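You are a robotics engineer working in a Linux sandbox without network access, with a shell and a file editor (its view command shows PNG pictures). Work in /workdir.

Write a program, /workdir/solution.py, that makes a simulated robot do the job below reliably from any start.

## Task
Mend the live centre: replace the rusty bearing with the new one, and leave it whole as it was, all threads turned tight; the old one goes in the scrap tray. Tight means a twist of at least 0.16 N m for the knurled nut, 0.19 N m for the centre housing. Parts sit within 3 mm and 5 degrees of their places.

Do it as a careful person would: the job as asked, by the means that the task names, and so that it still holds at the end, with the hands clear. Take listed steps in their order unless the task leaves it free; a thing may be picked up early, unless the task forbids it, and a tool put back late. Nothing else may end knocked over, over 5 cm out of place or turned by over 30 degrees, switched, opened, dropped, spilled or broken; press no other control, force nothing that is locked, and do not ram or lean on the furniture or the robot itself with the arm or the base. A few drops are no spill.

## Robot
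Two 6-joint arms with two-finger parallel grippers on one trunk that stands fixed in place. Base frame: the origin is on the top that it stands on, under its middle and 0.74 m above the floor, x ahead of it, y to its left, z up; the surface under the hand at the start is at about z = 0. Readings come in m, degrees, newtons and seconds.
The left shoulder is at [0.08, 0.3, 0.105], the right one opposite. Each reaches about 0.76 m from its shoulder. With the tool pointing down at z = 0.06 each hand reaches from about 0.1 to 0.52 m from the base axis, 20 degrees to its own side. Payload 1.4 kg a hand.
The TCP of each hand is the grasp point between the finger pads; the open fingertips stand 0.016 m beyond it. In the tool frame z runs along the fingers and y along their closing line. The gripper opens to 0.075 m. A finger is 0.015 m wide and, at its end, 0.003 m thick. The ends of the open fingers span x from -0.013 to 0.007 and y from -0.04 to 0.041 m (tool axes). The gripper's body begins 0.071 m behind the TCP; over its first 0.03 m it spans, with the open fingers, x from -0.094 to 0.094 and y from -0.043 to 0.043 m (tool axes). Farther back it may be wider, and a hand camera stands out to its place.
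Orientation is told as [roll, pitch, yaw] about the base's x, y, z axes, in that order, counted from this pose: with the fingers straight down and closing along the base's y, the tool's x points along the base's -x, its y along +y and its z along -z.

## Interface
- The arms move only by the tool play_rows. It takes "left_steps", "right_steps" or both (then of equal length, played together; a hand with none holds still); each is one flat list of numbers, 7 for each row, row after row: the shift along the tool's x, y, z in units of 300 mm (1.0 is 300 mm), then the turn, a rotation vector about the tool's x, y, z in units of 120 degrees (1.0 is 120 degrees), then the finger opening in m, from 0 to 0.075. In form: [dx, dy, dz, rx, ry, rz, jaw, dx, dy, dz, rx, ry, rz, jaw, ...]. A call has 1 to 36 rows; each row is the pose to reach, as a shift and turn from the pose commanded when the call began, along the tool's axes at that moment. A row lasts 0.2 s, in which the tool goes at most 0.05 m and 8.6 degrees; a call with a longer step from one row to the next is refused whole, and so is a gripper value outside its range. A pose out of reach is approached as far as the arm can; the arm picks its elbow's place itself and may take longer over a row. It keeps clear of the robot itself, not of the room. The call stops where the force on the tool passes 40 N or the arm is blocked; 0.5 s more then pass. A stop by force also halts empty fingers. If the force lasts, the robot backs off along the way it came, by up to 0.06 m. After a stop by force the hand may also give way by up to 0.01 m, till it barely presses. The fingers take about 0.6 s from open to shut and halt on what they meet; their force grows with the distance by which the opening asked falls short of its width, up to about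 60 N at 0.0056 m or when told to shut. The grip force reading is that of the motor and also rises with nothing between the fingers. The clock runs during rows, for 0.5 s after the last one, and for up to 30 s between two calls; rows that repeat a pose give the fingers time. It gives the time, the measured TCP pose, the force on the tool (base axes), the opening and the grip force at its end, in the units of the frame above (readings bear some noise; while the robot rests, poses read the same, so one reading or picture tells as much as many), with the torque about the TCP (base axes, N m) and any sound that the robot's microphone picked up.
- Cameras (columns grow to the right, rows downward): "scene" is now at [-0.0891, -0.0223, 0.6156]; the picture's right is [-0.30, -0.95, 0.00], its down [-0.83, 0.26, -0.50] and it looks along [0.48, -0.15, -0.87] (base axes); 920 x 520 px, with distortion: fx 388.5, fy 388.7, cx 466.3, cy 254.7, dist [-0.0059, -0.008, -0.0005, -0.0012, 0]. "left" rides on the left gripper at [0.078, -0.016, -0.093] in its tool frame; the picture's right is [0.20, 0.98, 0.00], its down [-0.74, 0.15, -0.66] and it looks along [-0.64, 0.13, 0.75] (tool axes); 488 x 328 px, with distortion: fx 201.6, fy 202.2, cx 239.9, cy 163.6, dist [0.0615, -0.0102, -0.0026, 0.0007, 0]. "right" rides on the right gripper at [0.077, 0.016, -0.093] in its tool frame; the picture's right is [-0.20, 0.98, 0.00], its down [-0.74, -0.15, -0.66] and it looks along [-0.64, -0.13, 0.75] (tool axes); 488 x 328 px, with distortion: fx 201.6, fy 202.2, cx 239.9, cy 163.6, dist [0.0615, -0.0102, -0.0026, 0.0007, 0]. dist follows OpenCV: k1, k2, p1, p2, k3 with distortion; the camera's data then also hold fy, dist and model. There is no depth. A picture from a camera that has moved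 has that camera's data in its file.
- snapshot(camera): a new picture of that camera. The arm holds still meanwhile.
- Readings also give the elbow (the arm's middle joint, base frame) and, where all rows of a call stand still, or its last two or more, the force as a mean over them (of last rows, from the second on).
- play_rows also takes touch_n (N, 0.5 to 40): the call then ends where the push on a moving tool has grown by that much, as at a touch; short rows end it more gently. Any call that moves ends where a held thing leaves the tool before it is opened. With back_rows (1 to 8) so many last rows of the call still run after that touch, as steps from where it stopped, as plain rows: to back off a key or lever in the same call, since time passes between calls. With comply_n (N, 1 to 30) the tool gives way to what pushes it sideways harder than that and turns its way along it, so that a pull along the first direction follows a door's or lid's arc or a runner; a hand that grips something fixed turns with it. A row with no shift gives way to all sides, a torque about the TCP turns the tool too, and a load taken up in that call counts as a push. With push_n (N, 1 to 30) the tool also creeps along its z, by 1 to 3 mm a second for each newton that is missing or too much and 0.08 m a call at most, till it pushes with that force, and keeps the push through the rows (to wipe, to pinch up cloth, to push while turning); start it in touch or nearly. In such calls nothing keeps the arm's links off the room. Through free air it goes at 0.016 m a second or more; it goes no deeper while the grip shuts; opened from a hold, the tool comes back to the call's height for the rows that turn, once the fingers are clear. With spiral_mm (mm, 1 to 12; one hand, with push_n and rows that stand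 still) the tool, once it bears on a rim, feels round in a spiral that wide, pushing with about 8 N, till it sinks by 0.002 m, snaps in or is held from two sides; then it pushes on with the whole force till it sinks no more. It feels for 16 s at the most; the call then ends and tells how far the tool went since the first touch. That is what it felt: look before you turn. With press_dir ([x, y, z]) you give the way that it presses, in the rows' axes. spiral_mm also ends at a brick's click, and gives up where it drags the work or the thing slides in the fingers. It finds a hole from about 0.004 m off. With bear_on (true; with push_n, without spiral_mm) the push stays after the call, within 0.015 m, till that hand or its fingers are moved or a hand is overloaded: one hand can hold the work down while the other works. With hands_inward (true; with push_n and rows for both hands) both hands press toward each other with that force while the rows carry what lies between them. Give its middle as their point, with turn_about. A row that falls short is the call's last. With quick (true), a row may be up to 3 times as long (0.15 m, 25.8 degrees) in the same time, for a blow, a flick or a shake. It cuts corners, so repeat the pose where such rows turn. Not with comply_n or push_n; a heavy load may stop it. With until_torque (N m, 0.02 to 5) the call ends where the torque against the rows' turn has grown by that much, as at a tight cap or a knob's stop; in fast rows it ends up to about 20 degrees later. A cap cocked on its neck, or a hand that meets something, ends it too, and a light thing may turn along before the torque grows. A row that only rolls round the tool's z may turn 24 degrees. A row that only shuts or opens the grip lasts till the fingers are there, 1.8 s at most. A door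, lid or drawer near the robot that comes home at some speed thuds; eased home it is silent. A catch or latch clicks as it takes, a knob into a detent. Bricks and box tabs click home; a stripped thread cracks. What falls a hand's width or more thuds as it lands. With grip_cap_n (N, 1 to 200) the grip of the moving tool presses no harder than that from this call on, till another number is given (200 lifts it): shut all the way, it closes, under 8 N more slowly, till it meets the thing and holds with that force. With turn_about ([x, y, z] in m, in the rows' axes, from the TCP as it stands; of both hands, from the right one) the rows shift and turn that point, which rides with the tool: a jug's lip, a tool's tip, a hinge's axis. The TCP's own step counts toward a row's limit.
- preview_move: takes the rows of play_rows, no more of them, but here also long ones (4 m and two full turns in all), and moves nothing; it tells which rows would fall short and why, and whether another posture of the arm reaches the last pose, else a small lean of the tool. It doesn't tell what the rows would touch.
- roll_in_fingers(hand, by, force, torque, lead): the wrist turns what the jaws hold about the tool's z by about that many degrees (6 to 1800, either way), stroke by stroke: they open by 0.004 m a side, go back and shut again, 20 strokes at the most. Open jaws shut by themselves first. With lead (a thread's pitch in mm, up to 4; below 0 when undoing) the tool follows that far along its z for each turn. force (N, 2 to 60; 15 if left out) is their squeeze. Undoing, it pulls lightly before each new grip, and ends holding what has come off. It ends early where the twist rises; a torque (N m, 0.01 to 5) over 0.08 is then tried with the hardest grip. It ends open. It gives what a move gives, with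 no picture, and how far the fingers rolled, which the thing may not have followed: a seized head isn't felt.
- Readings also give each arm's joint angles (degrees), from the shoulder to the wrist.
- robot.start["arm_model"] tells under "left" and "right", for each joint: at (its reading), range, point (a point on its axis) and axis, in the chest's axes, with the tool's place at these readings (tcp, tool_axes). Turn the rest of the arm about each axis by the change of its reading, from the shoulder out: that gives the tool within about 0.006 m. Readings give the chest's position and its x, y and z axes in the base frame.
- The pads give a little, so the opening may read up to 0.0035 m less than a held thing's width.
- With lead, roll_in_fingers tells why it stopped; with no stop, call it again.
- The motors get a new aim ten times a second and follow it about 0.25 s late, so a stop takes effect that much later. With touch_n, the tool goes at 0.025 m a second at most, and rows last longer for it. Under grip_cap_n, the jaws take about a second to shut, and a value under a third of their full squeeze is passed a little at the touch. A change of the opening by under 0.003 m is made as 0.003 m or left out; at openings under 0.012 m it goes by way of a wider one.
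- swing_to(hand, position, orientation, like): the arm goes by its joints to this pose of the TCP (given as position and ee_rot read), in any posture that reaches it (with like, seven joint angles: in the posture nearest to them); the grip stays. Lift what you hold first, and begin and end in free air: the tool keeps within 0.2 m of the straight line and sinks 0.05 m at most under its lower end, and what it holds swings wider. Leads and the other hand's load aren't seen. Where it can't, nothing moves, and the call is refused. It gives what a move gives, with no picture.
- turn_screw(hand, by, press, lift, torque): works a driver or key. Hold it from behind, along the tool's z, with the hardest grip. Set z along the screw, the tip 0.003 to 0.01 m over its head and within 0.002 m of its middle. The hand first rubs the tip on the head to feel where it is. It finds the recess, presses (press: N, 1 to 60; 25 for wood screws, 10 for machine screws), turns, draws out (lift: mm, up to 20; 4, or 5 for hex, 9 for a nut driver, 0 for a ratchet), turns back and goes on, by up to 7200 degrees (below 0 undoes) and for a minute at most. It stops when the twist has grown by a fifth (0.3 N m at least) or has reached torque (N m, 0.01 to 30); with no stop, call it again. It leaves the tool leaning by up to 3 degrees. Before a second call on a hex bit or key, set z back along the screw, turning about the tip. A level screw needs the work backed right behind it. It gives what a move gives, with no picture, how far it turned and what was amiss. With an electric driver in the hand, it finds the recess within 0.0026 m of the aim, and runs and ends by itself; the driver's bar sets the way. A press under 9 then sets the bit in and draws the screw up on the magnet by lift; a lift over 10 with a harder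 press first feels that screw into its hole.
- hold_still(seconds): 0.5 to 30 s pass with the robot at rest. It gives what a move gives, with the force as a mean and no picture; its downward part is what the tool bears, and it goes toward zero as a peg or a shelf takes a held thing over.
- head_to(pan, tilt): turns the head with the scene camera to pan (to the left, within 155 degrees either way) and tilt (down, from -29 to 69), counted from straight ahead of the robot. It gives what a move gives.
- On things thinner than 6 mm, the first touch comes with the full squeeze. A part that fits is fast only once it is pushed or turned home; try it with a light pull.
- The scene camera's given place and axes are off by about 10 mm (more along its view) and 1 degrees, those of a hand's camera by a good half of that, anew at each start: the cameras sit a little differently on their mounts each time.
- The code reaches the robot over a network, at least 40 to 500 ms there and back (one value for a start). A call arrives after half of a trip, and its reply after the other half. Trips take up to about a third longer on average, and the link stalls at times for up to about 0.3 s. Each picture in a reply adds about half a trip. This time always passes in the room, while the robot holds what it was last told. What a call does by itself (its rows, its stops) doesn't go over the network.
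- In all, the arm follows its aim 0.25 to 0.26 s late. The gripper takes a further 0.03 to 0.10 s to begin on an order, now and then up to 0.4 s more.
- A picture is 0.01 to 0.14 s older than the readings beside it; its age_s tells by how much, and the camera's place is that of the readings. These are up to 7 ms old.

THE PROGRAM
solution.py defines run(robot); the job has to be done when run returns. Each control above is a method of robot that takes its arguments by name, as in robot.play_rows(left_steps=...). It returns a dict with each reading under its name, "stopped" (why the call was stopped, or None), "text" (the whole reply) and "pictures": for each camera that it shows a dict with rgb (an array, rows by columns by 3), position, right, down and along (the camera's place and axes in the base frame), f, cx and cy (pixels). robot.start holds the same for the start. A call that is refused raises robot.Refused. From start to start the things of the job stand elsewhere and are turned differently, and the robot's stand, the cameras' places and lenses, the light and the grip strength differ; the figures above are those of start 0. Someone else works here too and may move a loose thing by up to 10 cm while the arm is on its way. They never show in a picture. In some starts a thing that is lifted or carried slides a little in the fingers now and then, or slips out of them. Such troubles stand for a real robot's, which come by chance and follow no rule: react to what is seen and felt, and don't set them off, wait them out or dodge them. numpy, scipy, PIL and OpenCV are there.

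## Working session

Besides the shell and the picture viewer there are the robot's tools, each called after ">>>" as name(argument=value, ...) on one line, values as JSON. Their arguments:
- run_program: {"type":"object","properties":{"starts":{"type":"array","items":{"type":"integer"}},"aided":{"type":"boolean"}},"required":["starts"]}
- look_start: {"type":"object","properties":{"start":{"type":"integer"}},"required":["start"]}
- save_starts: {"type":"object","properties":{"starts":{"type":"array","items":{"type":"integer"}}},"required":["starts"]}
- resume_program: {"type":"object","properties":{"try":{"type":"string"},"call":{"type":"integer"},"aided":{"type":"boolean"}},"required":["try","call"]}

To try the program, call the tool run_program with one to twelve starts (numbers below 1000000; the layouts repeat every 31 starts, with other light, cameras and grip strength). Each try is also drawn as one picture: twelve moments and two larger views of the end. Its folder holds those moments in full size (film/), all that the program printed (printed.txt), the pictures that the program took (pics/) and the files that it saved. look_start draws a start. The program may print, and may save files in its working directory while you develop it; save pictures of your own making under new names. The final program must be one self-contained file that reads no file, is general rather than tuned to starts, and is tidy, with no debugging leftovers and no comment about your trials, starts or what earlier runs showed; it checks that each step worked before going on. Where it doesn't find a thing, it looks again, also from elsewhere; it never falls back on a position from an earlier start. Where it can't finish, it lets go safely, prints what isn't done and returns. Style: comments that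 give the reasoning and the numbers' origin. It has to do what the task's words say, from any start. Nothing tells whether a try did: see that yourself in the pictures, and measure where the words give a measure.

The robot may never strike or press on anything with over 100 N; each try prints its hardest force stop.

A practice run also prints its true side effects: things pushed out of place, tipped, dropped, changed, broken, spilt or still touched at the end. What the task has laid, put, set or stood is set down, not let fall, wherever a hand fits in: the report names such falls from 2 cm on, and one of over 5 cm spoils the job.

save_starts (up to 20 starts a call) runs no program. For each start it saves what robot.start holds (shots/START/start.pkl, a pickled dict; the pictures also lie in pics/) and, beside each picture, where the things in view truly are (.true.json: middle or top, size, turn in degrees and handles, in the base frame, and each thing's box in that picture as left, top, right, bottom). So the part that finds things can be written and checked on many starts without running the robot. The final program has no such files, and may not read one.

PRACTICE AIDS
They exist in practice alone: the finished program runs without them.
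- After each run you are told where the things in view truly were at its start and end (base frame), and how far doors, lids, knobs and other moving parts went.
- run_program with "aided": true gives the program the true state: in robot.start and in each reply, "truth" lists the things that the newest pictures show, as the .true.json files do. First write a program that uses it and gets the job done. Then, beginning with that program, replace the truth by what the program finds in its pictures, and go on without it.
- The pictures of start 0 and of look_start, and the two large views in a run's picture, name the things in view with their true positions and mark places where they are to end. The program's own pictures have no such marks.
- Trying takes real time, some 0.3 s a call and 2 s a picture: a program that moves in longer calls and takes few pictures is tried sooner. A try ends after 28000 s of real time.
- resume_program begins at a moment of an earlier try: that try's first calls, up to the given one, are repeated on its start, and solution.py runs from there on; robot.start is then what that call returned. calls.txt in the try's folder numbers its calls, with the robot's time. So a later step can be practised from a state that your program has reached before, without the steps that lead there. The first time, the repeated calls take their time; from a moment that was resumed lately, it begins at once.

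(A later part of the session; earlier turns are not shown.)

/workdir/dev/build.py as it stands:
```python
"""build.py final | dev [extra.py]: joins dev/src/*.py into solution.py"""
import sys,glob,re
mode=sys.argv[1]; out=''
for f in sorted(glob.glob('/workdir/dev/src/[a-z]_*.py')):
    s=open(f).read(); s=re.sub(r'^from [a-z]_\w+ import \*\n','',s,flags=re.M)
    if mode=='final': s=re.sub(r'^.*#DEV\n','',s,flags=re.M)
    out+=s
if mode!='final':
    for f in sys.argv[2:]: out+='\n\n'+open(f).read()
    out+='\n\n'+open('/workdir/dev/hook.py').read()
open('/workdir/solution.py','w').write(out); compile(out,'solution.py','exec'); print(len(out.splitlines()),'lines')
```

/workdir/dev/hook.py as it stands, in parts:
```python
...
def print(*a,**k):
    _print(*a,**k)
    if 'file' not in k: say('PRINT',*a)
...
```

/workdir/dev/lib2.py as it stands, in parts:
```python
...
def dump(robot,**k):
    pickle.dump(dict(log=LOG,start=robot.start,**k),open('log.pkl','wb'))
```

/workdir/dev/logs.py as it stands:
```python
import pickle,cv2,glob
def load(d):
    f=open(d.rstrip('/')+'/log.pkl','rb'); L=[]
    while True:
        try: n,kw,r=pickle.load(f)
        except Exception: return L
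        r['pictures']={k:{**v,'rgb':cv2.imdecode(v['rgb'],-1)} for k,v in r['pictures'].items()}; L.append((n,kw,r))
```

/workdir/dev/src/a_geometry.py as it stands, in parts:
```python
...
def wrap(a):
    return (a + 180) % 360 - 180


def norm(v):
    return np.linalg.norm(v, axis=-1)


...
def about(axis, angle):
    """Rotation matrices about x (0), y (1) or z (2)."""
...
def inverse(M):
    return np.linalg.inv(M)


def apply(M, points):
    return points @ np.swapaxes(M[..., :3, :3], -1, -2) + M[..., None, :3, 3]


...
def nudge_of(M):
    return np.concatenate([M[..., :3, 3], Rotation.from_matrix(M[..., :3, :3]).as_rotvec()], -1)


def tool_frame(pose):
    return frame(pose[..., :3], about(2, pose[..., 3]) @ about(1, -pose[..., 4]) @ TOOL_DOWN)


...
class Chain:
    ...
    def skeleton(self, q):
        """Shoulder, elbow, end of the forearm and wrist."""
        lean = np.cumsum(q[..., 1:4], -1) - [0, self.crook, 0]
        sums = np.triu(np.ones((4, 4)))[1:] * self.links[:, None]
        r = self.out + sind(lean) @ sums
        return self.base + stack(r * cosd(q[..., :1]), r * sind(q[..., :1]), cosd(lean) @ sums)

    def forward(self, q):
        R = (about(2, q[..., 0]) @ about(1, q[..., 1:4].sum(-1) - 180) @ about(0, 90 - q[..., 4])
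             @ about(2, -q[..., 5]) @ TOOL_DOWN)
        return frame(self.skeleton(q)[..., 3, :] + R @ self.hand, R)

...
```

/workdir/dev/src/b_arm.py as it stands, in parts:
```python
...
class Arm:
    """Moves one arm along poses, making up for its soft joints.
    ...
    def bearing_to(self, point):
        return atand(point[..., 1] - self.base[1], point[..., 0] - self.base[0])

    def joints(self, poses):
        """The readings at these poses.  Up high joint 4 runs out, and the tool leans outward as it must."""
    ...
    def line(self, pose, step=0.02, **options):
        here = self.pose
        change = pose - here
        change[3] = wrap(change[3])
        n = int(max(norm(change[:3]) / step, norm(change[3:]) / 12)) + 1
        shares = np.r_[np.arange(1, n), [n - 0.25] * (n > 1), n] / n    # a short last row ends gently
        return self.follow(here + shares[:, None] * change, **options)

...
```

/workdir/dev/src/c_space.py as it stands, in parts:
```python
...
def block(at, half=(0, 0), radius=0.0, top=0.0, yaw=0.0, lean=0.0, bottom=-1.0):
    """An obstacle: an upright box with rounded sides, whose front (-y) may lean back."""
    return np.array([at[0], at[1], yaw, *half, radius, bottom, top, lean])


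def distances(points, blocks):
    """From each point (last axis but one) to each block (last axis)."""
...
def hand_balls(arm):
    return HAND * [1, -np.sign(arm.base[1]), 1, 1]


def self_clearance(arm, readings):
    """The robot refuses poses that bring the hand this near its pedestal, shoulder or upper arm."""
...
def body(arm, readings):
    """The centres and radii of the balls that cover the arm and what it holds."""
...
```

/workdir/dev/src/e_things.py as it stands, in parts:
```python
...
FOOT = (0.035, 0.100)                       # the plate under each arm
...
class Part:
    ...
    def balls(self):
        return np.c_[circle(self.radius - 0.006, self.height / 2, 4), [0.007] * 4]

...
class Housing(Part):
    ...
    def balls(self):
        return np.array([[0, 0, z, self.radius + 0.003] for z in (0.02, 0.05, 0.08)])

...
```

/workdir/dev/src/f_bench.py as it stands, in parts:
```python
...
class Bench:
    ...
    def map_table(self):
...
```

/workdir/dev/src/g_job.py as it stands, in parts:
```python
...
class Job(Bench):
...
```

View /tmp/a.png

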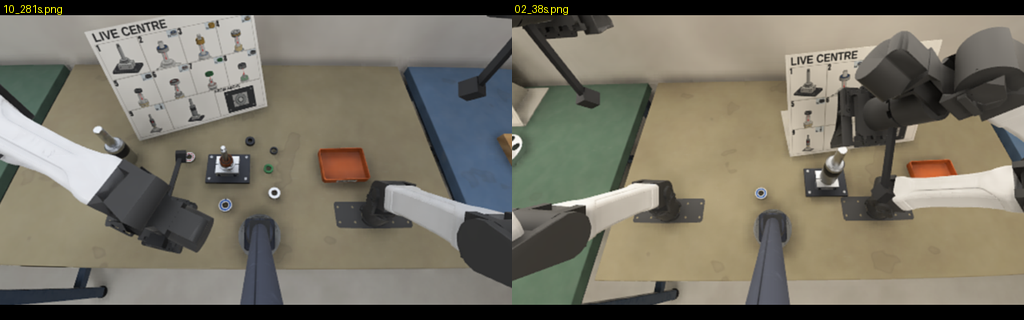

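```bash
cd /workdir; sed -n '296,330p' runs/024_start14/out.txt | cut -c1-260; tail -22 runs/024_start14/out.txt | cut -c1-200; python3 - <<'EOF'
import sys; sys.path.insert(0,'dev')
from logs import load
L=load('runs/024_start14')
for k in range(136,146): print(k,L[k][0],L[k][2].get('left_joint angles'),L[k][2].get('left_contact_force'),L[k][2].get('left_ft_torque'))
EOF
```

```text
  stance yaw_rel -100 tilt 0 room 29
    #137 t=281.1 play_ l n=12 p=[39.3, 161.1, 69.6] e=[-3.4, -1.1, 164.0] F=[-4.9, 4.1, 29.4] Tz=0.24 o=0.0252 g=20.0 
        T brass sleeve [0.053, 0.177, 0.059] tilt 5 z [0.05, 0.068]
PRINT Brass spacer: the arm was stopped on its way; trying again.
    #138 t=282.0 play_ l n=2 p=[37.9, 161.4, 76.0] e=[2.2, -0.3, 163.7] F=[2.1, -1.3, 5.3] Tz=-0.02 o=0.0249 g=19.7 
        T brass sleeve [0.053, 0.177, 0.061] tilt 1 z [0.054, 0.069]
=== brass spacer: park
  stance yaw_rel -100 tilt 0 room 29
    #139 t=283.4 play_ l n=3 p=[38.7, 160.5, 70.8] e=[-2.2, -1.1, 163.1] F=[-5.7, 6.4, 31.8] Tz=0.28 o=0.0252 g=20.6 
        T brass sleeve [0.053, 0.177, 0.059] tilt 4 z [0.051, 0.067]
PRINT Brass spacer: the arm was stopped on its way; trying again.
    #140 t=284.4 play_ l n=2 p=[38.7, 160.8, 75.8] e=[1.8, -1.3, 163.2] F=[0.2, -0.3, 4.3] Tz=-0.05 o=0.0249 g=20.0 
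        T brass sleeve [0.053, 0.177, 0.061] tilt 1 z [0.054, 0.069]
=== brass spacer: park
  stance yaw_rel -100 tilt 0 room 29
    #141 t=285.6 play_ l n=3 p=[39.7, 160.5, 70.6] e=[-2.3, -0.9, 163.2] F=[-7.9, 7.2, 32.1] Tz=0.3 o=0.0252 g=20.3 
        T brass sleeve [0.053, 0.176, 0.059] tilt 4 z [0.051, 0.067]
PRINT Brass spacer: the arm was stopped on its way; trying again.
    #142 t=286.6 play_ l n=2 p=[38.8, 160.7, 75.9] e=[1.6, -1.3, 163.3] F=[-0.2, -1.1, 4.1] Tz=-0.02 o=0.0249 g=20.3 
        T brass sleeve [0.053, 0.177, 0.061] tilt 1 z [0.054, 0.069]
=== brass spacer: park
  stance yaw_rel -100 tilt 0 room 29
    #143 t=287.8 play_ l n=3 p=[39.5, 159.8, 70.8] e=[-2.5, -0.8, 163.4] F=[-7.8, 5.5, 31.4] Tz=0.3 o=0.0252 g=20.3 
        T brass sleeve [0.053, 0.176, 0.059] tilt 5 z [0.051, 0.067]
PRINT Brass spacer: the arm was stopped on its way; trying again.
    #144 t=288.8 play_ l n=2 p=[38.7, 160.5, 75.8] e=[1.6, -1.0, 163.7] F=[0.3, -0.9, 3.8] Tz=-0.03 o=0.0249 g=19.8 
        T brass sleeve [0.053, 0.177, 0.061] tilt 1 z [0.054, 0.069]
=== brass spacer: park
  stance yaw_rel -100 tilt 0 room 29
    #145 t=290.1 play_ l n=3 p=[39.1, 160.3, 70.2] e=[-2.4, -1.0, 163.2] F=[-6.0, 7.0, 31.8] Tz=0.26 o=0.0252 g=20.7 
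        T brass sleeve [0.053, 0.176, 0.059] tilt 4 z [0.051, 0.067]
PRINT Brass spacer: the arm was stopped on its way; trying again.
    #146 t=291.1 play_ l n=2 p=[38.6, 160.6, 76.0] e=[2.0, -1.0, 163.4] F=[0.0, -0.3, 4.6] Tz=-0.02 o=0.0249 g=20.4 
        T brass sleeve [0.053, 0.176, 0.061] tilt 1 z [0.054, 0.069]
=== brass spacer: park
    #158 t=304.9 play_ l n=2 p=[39.0, 159.8, 75.9] e=[1.9, -1.2, 163.4] F=[0.5, -0.8, 3.2] Tz=-0.02 o=0.0249 g=19.8 
        T brass sleeve [0.053, 0.176, 0.061] tilt 1 z [0.054, 0.069]
PRINT Not done: the brass spacer would not go where it belongs.
    #159 t=305.9 play_ l n=2 p=[38.1, 159.2, 76.5] e=[0.7, -1.3, 163.5] F=[0.2, 1.3, -1.8] Tz=-0.01 o=0.0249 g=20.2 
        T brass sleeve [0.053, 0.174, 0.062] tilt 2 z [0.055, 0.07]
  stance yaw_rel -100 tilt 0 room 29
    #160 t=307.2 play_ l n=3 p=[32.5, 140.3, 51.7] e=[0.9, -1.0, 160.5] F=[-1.0, 0.4, 0.9] Tz=0.04 o=0.0249 g=19.5 
        T brass sleeve [0.047, 0.156, 0.037] tilt 2 z [0.03, 0.045]
    #161 snapshot left
  held brass spacer [0.14: o0.97 c0.94 t0.07] [0.0018, 0.0004, -0.0008, -0.0002, -0.0379, -0.0] tint [-1.29  0.96  0.3 ]
  grasp [ 0.37  0.   20.3 ] level at 0.3
  held est-true mm [-4.25 -6.79  0.03] tilt est 1.3 true 2
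  bare 0.8395796
    #162 t=309.3 play_ l n=7 p=[32.7, 141.1, 21.4] e=[0.7, -0.9, 160.4] F=[-1.4, 2.7, 6.7] Tz=0.0 o=0.0249 g=20.0 
        T brass sleeve [0.047, 0.158, 0.007] tilt 2 z [0.0, 0.015]
  touch: over 0.2 depth 5 side [-1.51  0.05]
    #163 t=310.7 play_ l n=3 p=[29.8, 136.4, 23.6] e=[2.6, -0.9, 160.5] F=[0.5, -1.9, 0.2] Tz=-0.07 o=0.0398 g=0.1 
        T brass sleeve [0.047, 0.157, 0.007] tilt 0 z [0.0, 0.014]
    #164 t=311.9 play_ l n=3 p=[27.3, 130.9, 60.5] e=[2.7, -1.2, 160.6] F=[0.5, 0.0, -1.8] Tz=0.03 o=0.04 g=0.1 
        T brass sleeve [0.046, 0.153, 0.007] tilt 0 z [0.0, 0.014]
    #165 t=315.6 play_ l n=15 p=[268.0, 235.7, 420.1] e=[6.3, -67.0, -25.0] F=[0.2, -0.1, 1.2] Tz=-0.06 o=0.04 g=0.1 
END sim 315.6 calls 165 real 483 cpu 10
136 play_rows [59.6, 5.2, 0.0, 90.9, 81.7, 89.5, -2.0] [-0.1, 2.6, -2.7] [-0.02, -0.06, -0.03]
137 play_rows [114.6, -25.9, 0.0, 137.0, 72.1, 88.4, -81.5] [-4.9, 4.1, 29.4] [0.52, -0.12, 0.24]
138 play_rows [117.1, -31.9, 0.0, 138.6, 71.1, 90.1, -79.1] [2.1, -1.3, 5.3] [0.15, 0.04, -0.02]
139 play_rows [115.0, -27.2, 0.0, 137.4, 71.8, 88.6, -82.0] [-5.7, 6.4, 31.8] [0.54, -0.14, 0.28]
140 play_rows [115.4, -31.7, 0.0, 138.3, 71.4, 88.9, -81.4] [0.2, -0.3, 4.3] [0.15, -0.02, -0.05]
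141 play_rows [114.8, -27.1, 0.0, 137.4, 71.9, 88.8, -82.1] [-7.9, 7.2, 32.1] [0.55, -0.04, 0.3]
142 play_rows [115.3, -31.4, 0.0, 138.2, 71.5, 88.9, -81.4] [-0.2, -1.1, 4.1] [0.08, 0.0, -0.02]
143 play_rows [114.8, -26.7, 0.0, 137.1, 71.9, 88.8, -81.9] [-7.8, 5.5, 31.4] [0.58, -0.1, 0.3]
144 play_rows [115.7, -31.3, 0.0, 138.2, 71.3, 89.3, -80.6] [0.3, -0.9, 3.8] [0.12, 0.0, -0.03]
145 play_rows [114.9, -26.9, 0.0, 137.3, 71.8, 88.7, -81.9] [-6.0, 7.0, 31.8] [0.57, -0.14, 0.26]
```

```bash
cd /workdir; cat > dev/x6.py <<'EOF'
import re
def run(robot):
    job=Job(robot); job.map_table(); arm=job.arms[1]; rng=np.random.default_rng(int(job.fixture[1]*1e5)%1000); D=[]
    arm.line(np.r_[0.3,-0.3,0.25,0,20],rest=1)
    M0=arm.chain.forward(arm.aim)
    for k in range(330):
        kind='ABC'[k%3]; yaw,tilt=rng.uniform(-110,110),rng.choice([0,0,0,0,-20,-10,10,20])
        if kind=='A':
            z=rng.choice([0.017,0.017,0.045,0.06,0.08]); b=rng.uniform(25,75) if rng.random()<.5 else -rng.uniform(25,130); a=arm.base+0.27*about(2,b)[:2,0]; e=arm.base+0.06*about(2,b)[:2,0]
        elif kind=='B':
            z=rng.choice([0.017,0.017,0.045,0.07]); e=np.array([0.06,rng.uniform(0.2,0.24)]); a=e+0.2*about(2,rng.uniform(-65,-30))[:2,0]
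        else:
            z=rng.choice([0.017,0.017,0.045,0.1,0.16]); e=np.zeros(2); d=rng.uniform(-60,20) if rng.random()<.6 else rng.uniform(-170,-120); a=0.22*about(2,d)[:2,0]
        ba=arm.bearing_to(a)
        P=[np.r_[arm.base+0.27*about(2,ba*f)[:2,0],0.15,ba*f,0] for f in (0.5,1)]+[np.r_[a,z,ba+yaw,tilt],np.r_[e,z,ba+yaw,tilt]]; P=np.array(P)
        rows=nudge_of(inverse(M0)@tool_frame(P)); rows=np.c_[rows[:,:3]/0.3,rows[:,3:]/np.radians(120),[0.05]*4]
        try: t=robot.preview_move(right_steps=rows.ravel().tolist())['text']
        except robot.Refused: continue
        m=re.findall(r'row (\d+): ([^;]*); short by ([\d.]+) m',t); D.append((kind,P[2],P[3],m))
    _pk.dump((D,job.arms[0].q),open('pre.pkl','wb'))
EOF
python3 dev/build.py dev dev/x6.py
```

```text
1605 lines
```

>>> run_program(starts=[1,22], aided=true)

```text
start 1: the program ran to its end; ended at 78 s after 337 calls; force stops 0; side effects: none; picture: runs/025_start1/film.png
truly, at the start (base frame, m): new bearing middle [0.225, 0.278, 0.006], turned 112.0 degrees; centre housing middle [0.19, 0.19, 0.124], turned -90.0 degrees; scrap top [0.2, -0.14, 0.004], turned -88.0 degrees; leaflet middle [0.468, 0.167, 0.133], turned -84.0 degrees; scrap tray middle [0.2, -0.14, 0.013], turned -88.0 degrees
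truly, at the end (base frame, m): new bearing middle [0.225, 0.278, 0.006], turned 112.0 degrees; centre housing middle [0.19, 0.19, 0.124], turned -90.0 degrees; scrap top [0.2, -0.14, 0.004], turned -88.0 degrees; scrap tray middle [0.2, -0.14, 0.013], turned -88.0 degrees; leaflet middle [0.468, 0.167, 0.133], turned -84.0 degrees

start 22: the program ran to its end; ended at 145 s after 337 calls; force stops 0; side effects: none; picture: runs/025_start22/film.png
truly, at the start (base frame, m): new bearing middle [0.137, 0.081, 0.006], turned -164.0 degrees; centre housing middle [0.19, 0.19, 0.124], turned -90.0 degrees; scrap top [0.2, -0.14, 0.004], turned -88.0 degrees; leaflet middle [0.438, 0.245, 0.133], turned -107.0 degrees; scrap tray middle [0.2, -0.14, 0.013], turned -88.0 degrees
truly, at the end (base frame, m): new bearing middle [0.137, 0.081, 0.006], turned -164.0 degrees; centre housing middle [0.19, 0.19, 0.124], turned -90.0 degrees; scrap top [0.2, -0.14, 0.004], turned -88.0 degrees; scrap tray middle [0.2, -0.14, 0.013], turned -88.0 degrees; leaflet middle [0.438, 0.245, 0.133], turned -107.0 degrees
```

```bash
cd /workdir; cat > dev/fit_body.py <<'EOF'
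import sys,builtins,pickle,collections; sys.path[:0]=['/workdir/dev','/workdir/dev/src']
builtins.say=lambda *a:None
from g_job import *
np.set_printoptions(precision=0,suppress=True,linewidth=200)
class R: start=pickle.load(open('/workdir/shots/1/start.pkl','rb'))
arm=Arm(R,'right'); arm.error[:]=0
D=[]
for s in (1,22): D+=pickle.load(open(f'/workdir/runs/025_start{s}/pre.pkl','rb'))[0]
print(collections.Counter((k,tuple((r,w[:30]) for r,w,_ in m)) for k,a,e,m in D).most_common(30))
P=collections.defaultdict(list)
for k,a,e,m in D:
    if len(m)==1 and m[0][0]=='4' and 'body' in m[0][1]:
        p=e+(a-e)*float(m[0][2])/norm((a-e)[:3]); P[k].append(p)
for k in 'ABC':
    p=np.array(P[k]); q=arm.joints(p); c,r=body(arm,q); sc=self_clearance(arm,q)
    y=0.3 if k=='B' else -0.3
    if k=='C': d=distances(c,[block((0,0),radius=0.052,top=0.05),block((0,0),radius=0.036,top=0.8)])
    else: d=distances(c,[block((0.06,y),FOOT,0,0.062)])
    d=d-r[:,None]; ball=d.min(-1).argmin(-1); d=d.min((1,2))
    print(k,len(p))
    o=np.argsort(d if k!='A' else np.minimum(d,sc))
    for i in o[np.linspace(0,len(o)-1,22).astype(int)]: print('  ',p[i,:3]*1000,round(wrap(p[i,3]-arm.bearing_to(p[i]))),p[i,4],'d',round(d[i]*1000),'ball',ball[i],c[i,ball[i]]*1000,'self',round(sc[i]*1000))
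pickle.dump(dict(P),open('/tmp/w/P.pkl','wb'))
EOF
python3 dev/fit_body.py
```

```text
[(('A', (('4', "the arm would meet the robot's"),)), 211), (('C', (('2', "the arm would meet the robot's"),)), 108), (('B', (('4', "the arm would meet the robot's"),)), 107), (('C', (('4', "the arm would meet the robot's"),)), 90), (('B', (('4', 'joint 4 at its end (1 is at th'),)), 48), (('B', (('4', 'the arm would meet the other a'),)), 47), (('B', (('3', 'joint 4 at its end (1 is at th'),)), 17), (('C', (('3', 'joint 4 at its end (1 is at th'),)), 8), (('A', (('3', 'joint 6 at its end (1 is at th'),)), 7), (('C', (('4', 'joint 6 at its end (1 is at th'),)), 7), (('C', (('3', "the arm would meet the robot's"),)), 4), (('C', (('4', 'joint 4 at its end (1 is at th'),)), 3), (('A', (('4', 'joint 1 at its end (1 is at th'),)), 2), (('B', (('4', 'joint 6 at its end (1 is at th'),)), 1)]
A 211
   [ 154. -251.   60.] 93 -20.0 d 2 ball 9 [ 102. -227.   83.] self -20
   [ 155. -345.   80.] -96 10.0 d 30 ball 1 [ 128. -338.   92.] self -17
   [ 115. -208.   80.] -84 10.0 d 9 ball 0 [ 108. -233.   70.] self -16
   [ 160. -358.   45.] -91 10.0 d 15 ball 2 [ 118. -367.   89.] self -14
   [ 121. -169.   17.] 89 0.0 d -13 ball 10 [  97. -199.   69.] self 16
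   [ 137. -384.   45.] -75 0.0 d -1 ball 1 [ 109. -379.   55.] self -11
   [ 167. -248.   45.] -105 -10.0 d 30 ball 3 [ 133. -272.   95.] self -10
   [ 155. -210.   17.] 83 -20.0 d -9 ball 9 [ 101. -191.   40.] self 9
   [  -0. -398.   17.] -27 0.0 d 17 ball 10 [  13. -434.   69.] self -8
   [ 196. -187.   80.] -3 20.0 d 67 ball 16 [  94. -244.  147.] self -8
   [ 125. -413.   17.] 43 0.0 d 29 ball 10 [ 144. -379.   69.] self -7
   [ 150. -218.   45.] 107 0.0 d 2 ball 9 [ 103. -227.   83.] self -7
   [  65. -451.   17.] 97 0.0 d -6 ball 9 [  95. -414.   55.] self 20
   [ 222. -224.   17.] 24 10.0 d 46 ball 16 [ 143. -292.  104.] self -6
   [  33. -431.   45.] -66 0.0 d -4 ball 1 [  18. -408.   55.] self 12
   [ 185. -202.   45.] 15 0.0 d 58 ball 10 [ 159. -172.   97.] self -3
   [ 114. -169.   17.] -84 0.0 d -3 ball 3 [ 111. -208.   69.] self 14
   [  82. -442.   17.] 30 -10.0 d 21 ball 7 [ 102. -426.    7.] self -2
   [ 125. -176.   17.] -90 0.0 d 0 ball 3 [ 114. -213.   69.] self 10
   [  43. -439.   45.] 77 20.0 d 2 ball 8 [  58. -417.   58.] self 8
   [ 156. -363.   45.] 29 -20.0 d 52 ball 0 [ 153. -389.   35.] self 3
   [142. -83.  17.] 46 -20.0 d 101 ball 16 [ 147. -131.  143.] self 101
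B 107
   [ 99. 151.  17.] -36 0.0 d -16 ball 9 [ 99. 199.  55.] self 170
   [126. 162.  17.] -8 10.0 d -11 ball 9 [104. 198.  61.] self 185
   [147. 166.  17.] 49 0.0 d -10 ball 11 [ 75. 200.  73.] self 151
   [105. 125.  17.] 53 0.0 d -10 ball 4 [ 75. 199.  73.] self 196
   [120. 172.  17.] -37 20.0 d -9 ball 10 [ 85. 191.  69.] self 222
   [106. 151.  17.] 81 20.0 d -7 ball 2 [ 94. 188.  65.] self 207
   [ 92. 151.  17.] -87 10.0 d -7 ball 10 [ 92. 189.  70.] self 204
   [127. 168.  17.] 14 20.0 d -5 ball 9 [ 93. 185.  65.] self 225
   [ 97. 147.  17.] 81 20.0 d -3 ball 2 [ 84. 184.  65.] self 208
   [ 85. 174.  17.] -115 -10.0 d -2 ball 7 [ 97. 197.   7.] self 211
   [ 90. 168.  45.] -101 0.0 d -1 ball 8 [106. 191.  55.] self 194
   [123.  95.  17.] -1 -10.0 d 0 ball 11 [104. 181.  60.] self 113
   [ 95. 172.  70.] -94 0.0 d 0 ball 7 [101. 197.  60.] self 184
   [111. 145.  17.] 5 10.0 d 2 ball 11 [ 77. 207.  85.] self 189
   [ 97. 173.  45.] -97 0.0 d 2 ball 8 [112. 196.  55.] self 192
   [117. 176.  17.] 39 20.0 d 3 ball 9 [ 79. 177.  65.] self 221
   [ 94. 174.  45.] -113 -20.0 d 4 ball 7 [105. 198.  35.] self 210
   [135. 121.  17.] 87 -10.0 d 6 ball 4 [ 64. 173.  60.] self 206
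   [ 99. 182.  70.] -102 0.0 d 7 ball 7 [108. 206.  60.] self 183
   [ 94. 176.  45.] 26 20.0 d 8 ball 1 [116. 191.  58.] self 213
   [104. 168.  70.] -11 10.0 d 10 ball 8 [ 82. 184.  82.] self 144
   [ 89. 172.  70.] 0 20.0 d 14 ball 8 [ 64. 180.  83.] self 199
C 90
   [ 22. -11. 160.] -57 10.0 d -40 ball 24 [ 34.  -9. 405.] self 178
   [ 65.  -9. 160.] 48 0.0 d -37 ball 24 [ 33.  21. 400.] self 127
   [ 79. -52. 100.] 67 0.0 d -29 ball 25 [ 36.  31. 266.] self 130
   [ 41. -54. 100.] 57 20.0 d -27 ball 5 [ 19. -24. 206.] self 113
   [ 93. -80.  45.] 69 0.0 d -22 ball 25 [ 54.   5. 211.] self 99
   [59. -6. 17.] -87 -20.0 d -18 ball 16 [ 12.   8. 143.] self 167
   [106. -24. 100.] -80 10.0 d -18 ball 16 [  4.  -9. 187.] self 154
   [ 60.  -2. 160.] -71 0.0 d -18 ball 16 [-27. -15. 263.] self 172
   [ 80.  14. 100.] -57 0.0 d -18 ball 16 [ -3. -15. 203.] self 193
   [ 49. -37. 100.] -68 -20.0 d -13 ball 16 [  1. -41. 226.] self 152
   [ 53. -11. 100.] -60 0.0 d -12 ball 17 [ 14. -25. 212.] self 173
   [116. -50.  45.] 52 0.0 d -11 ball 11 [ 43. -16. 101.] self 115
   [78. 20. 45.] 22 20.0 d -10 ball 10 [46. -2. 97.] self 119
   [108.   7.  17.] 49 0.0 d -9 ball 9 [60. 14. 55.] self 159
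   [ 97. -21.  17.] 24 10.0 d -8 ball 9 [58. -2. 61.] self 93
   [123.  30.  45.] 79 0.0 d -7 ball 11 [ 44.  25. 101.] self 207
   [ 94. -70.  17.] 5 -20.0 d -6 ball 11 [64. 19. 45.] self 84
   [74. 15. 17.] -127 -20.0 d -2 ball 0 [56. -4.  7.] self 147
   [117. -34.  17.] 70 10.0 d -1 ball 11 [ 47. -31.  85.] self 145
   [ 74. -51.  17.] -44 0.0 d 0 ball 10 [ 54. -18.  69.] self 123
   [ 75. -16.  45.] -49 0.0 d 2 ball 8 [67. 10. 55.] self 166
   [171. -13.  17.] 79 -20.0 d 6 ball 11 [78.  4. 45.] self 186
```

```bash
cd /workdir; ls runs/02*/pre.pkl; cat > dev/fit_body2.py <<'EOF'
import sys,builtins,pickle,collections,glob; sys.path[:0]=['/workdir/dev','/workdir/dev/src']
builtins.say=lambda *a:None
from g_job import *
from scipy.optimize import least_squares
np.set_printoptions(precision=1,suppress=True,linewidth=200)
class R: start=pickle.load(open('/workdir/shots/1/start.pkl','rb'))
arm=Arm(R,'right'); arm.error[:]=0
P=pickle.load(open('/tmp/w/P.pkl','rb'))['A']
for f in glob.glob('/workdir/runs/022*/pre.pkl'):
    for p,b,m in pickle.load(open(f,'rb')):
        if len(m)==1 and m[0][0]=='3' and 'body' in m[0][1]: P.append(p+np.r_[about(2,b)[:2,0]*float(m[0][2]),0,0,0])
P=np.array(P); q=arm.joints(P); chain=arm.chain; balls=hand_balls(arm)[:-1]
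hand,bones=apply(chain.forward(q),balls[:,:3]),chain.skeleton(q)
off,upper=hand-bones[:,:1],bones[:,1:2]-bones[:,:1]; along=np.clip((off*upper).sum(-1,keepdims=True)/chain.links[0]**2,0,1)
def parts_(x): return np.array([(d-balls[:,3]).min(-1) for d in (distances(hand,[block(chain.base,FOOT,0,x[0])])[...,0]+x[1],distances(hand,[block(chain.base,radius=x[2],top=x[3])])[...,0],norm(off)-x[4],norm(off-along*upper)-x[5])])
for x0 in ([0.062,0,0.072,0.07,0.053,0.032],[0.062,0,0.05,0.09,0.053,0.032]):
    s=least_squares(lambda x:parts_(x).min(0).astype(float)*1000,x0,loss='cauchy',f_scale=4,diff_step=1e-2); print(s.x*1000,np.percentile(s.fun,[0,2,10,50,90,98,100]),np.bincount(parts_(s.x).argmin(0)))
x=[0.062,0,0.065,0.07,0.053,0.032]; print(np.percentile(parts_(x).min(0)*1000,[0,2,10,50,90,98,100]))
O=[]
for s in (1,22):
    for k,a,e,m in pickle.load(open(f'/workdir/runs/025_start{s}/pre.pkl','rb'))[0]:
        if len(m)==1 and m[0][0]=='4' and 'other' in m[0][1]: O.append(e+(a-e)*float(m[0][2])/norm((a-e)[:3]))
O=np.array(O); c,r=body(arm,arm.joints(O)); ob=np.array([0.06,0.3])
d=distances(c,[block(ob,FOOT,0,0.062),block(ob-[0.06,0],(0.06,0),0.055,0.7),block(ob+[0.1,0],(0.12,0),0.09,0.7,bottom=0.35)])-r[:,None]
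print(np.sort(d.min((1,2)))*1000); i=d.min((1,2)).argsort()[-6:]; 
for j in i: b=d[j].min(1).argmin(); print(O[j]*[1e3,1e3,1e3,1,1],b,c[j,b]*1000)
EOF
python3 dev/fit_body2.py
```

```text
runs/022_start24/pre.pkl
runs/025_start1/pre.pkl
runs/025_start22/pre.pkl
[39.1 -5.3 70.6 64.1 48.5 32.1] [-18.  -14.3  -9.9  -0.1   8.   11.4  96. ] [ 60  82 223  27]
[37.6 -6.2 49.7 68.7 50.3 32.4] [-17.3 -15.2  -8.7   0.1   9.6  15.2  95.1] [ 70   3 289  30]
[-20.  -17.8 -11.8  -2.6   6.5  11.4 100.7]
[-37.3 -36.3 -35.7 -35.4 -34.1 -33.9 -33.  -33.  -32.9 -32.3 -31.5 -29.6 -28.  -24.6 -24.3 -23.4 -23.1 -23.  -22.8 -22.7 -22.  -21.9 -20.5 -20.  -19.7 -19.5 -18.2 -18.2 -18.  -18.  -18.  -17.1 -16.8
 -16.2 -15.1 -15.  -12.4  -9.8  -8.4  -8.2  -7.6  -7.5  -6.4   2.2   6.4   8.6   9.2]
[135.5 169.   17.   82.5  10. ] 9 [107.5 201.8  60.7]
[132.8 180.9  70.  145.7  10. ] 25 [127.4 242.6 249.7]
[126.2  63.1  17.  106.7 -20. ] 25 [102.5 212.6 142.9]
[177.9 160.5  17.  -37.   10. ] 16 [105.6 235.  103.5]
[139.2 179.2  17.  158.9  20. ] 4 [106.5 229.3  94.2]
[128.5 174.3  17.  143.4  20. ] 4 [110.5 231.4  94.2]
```

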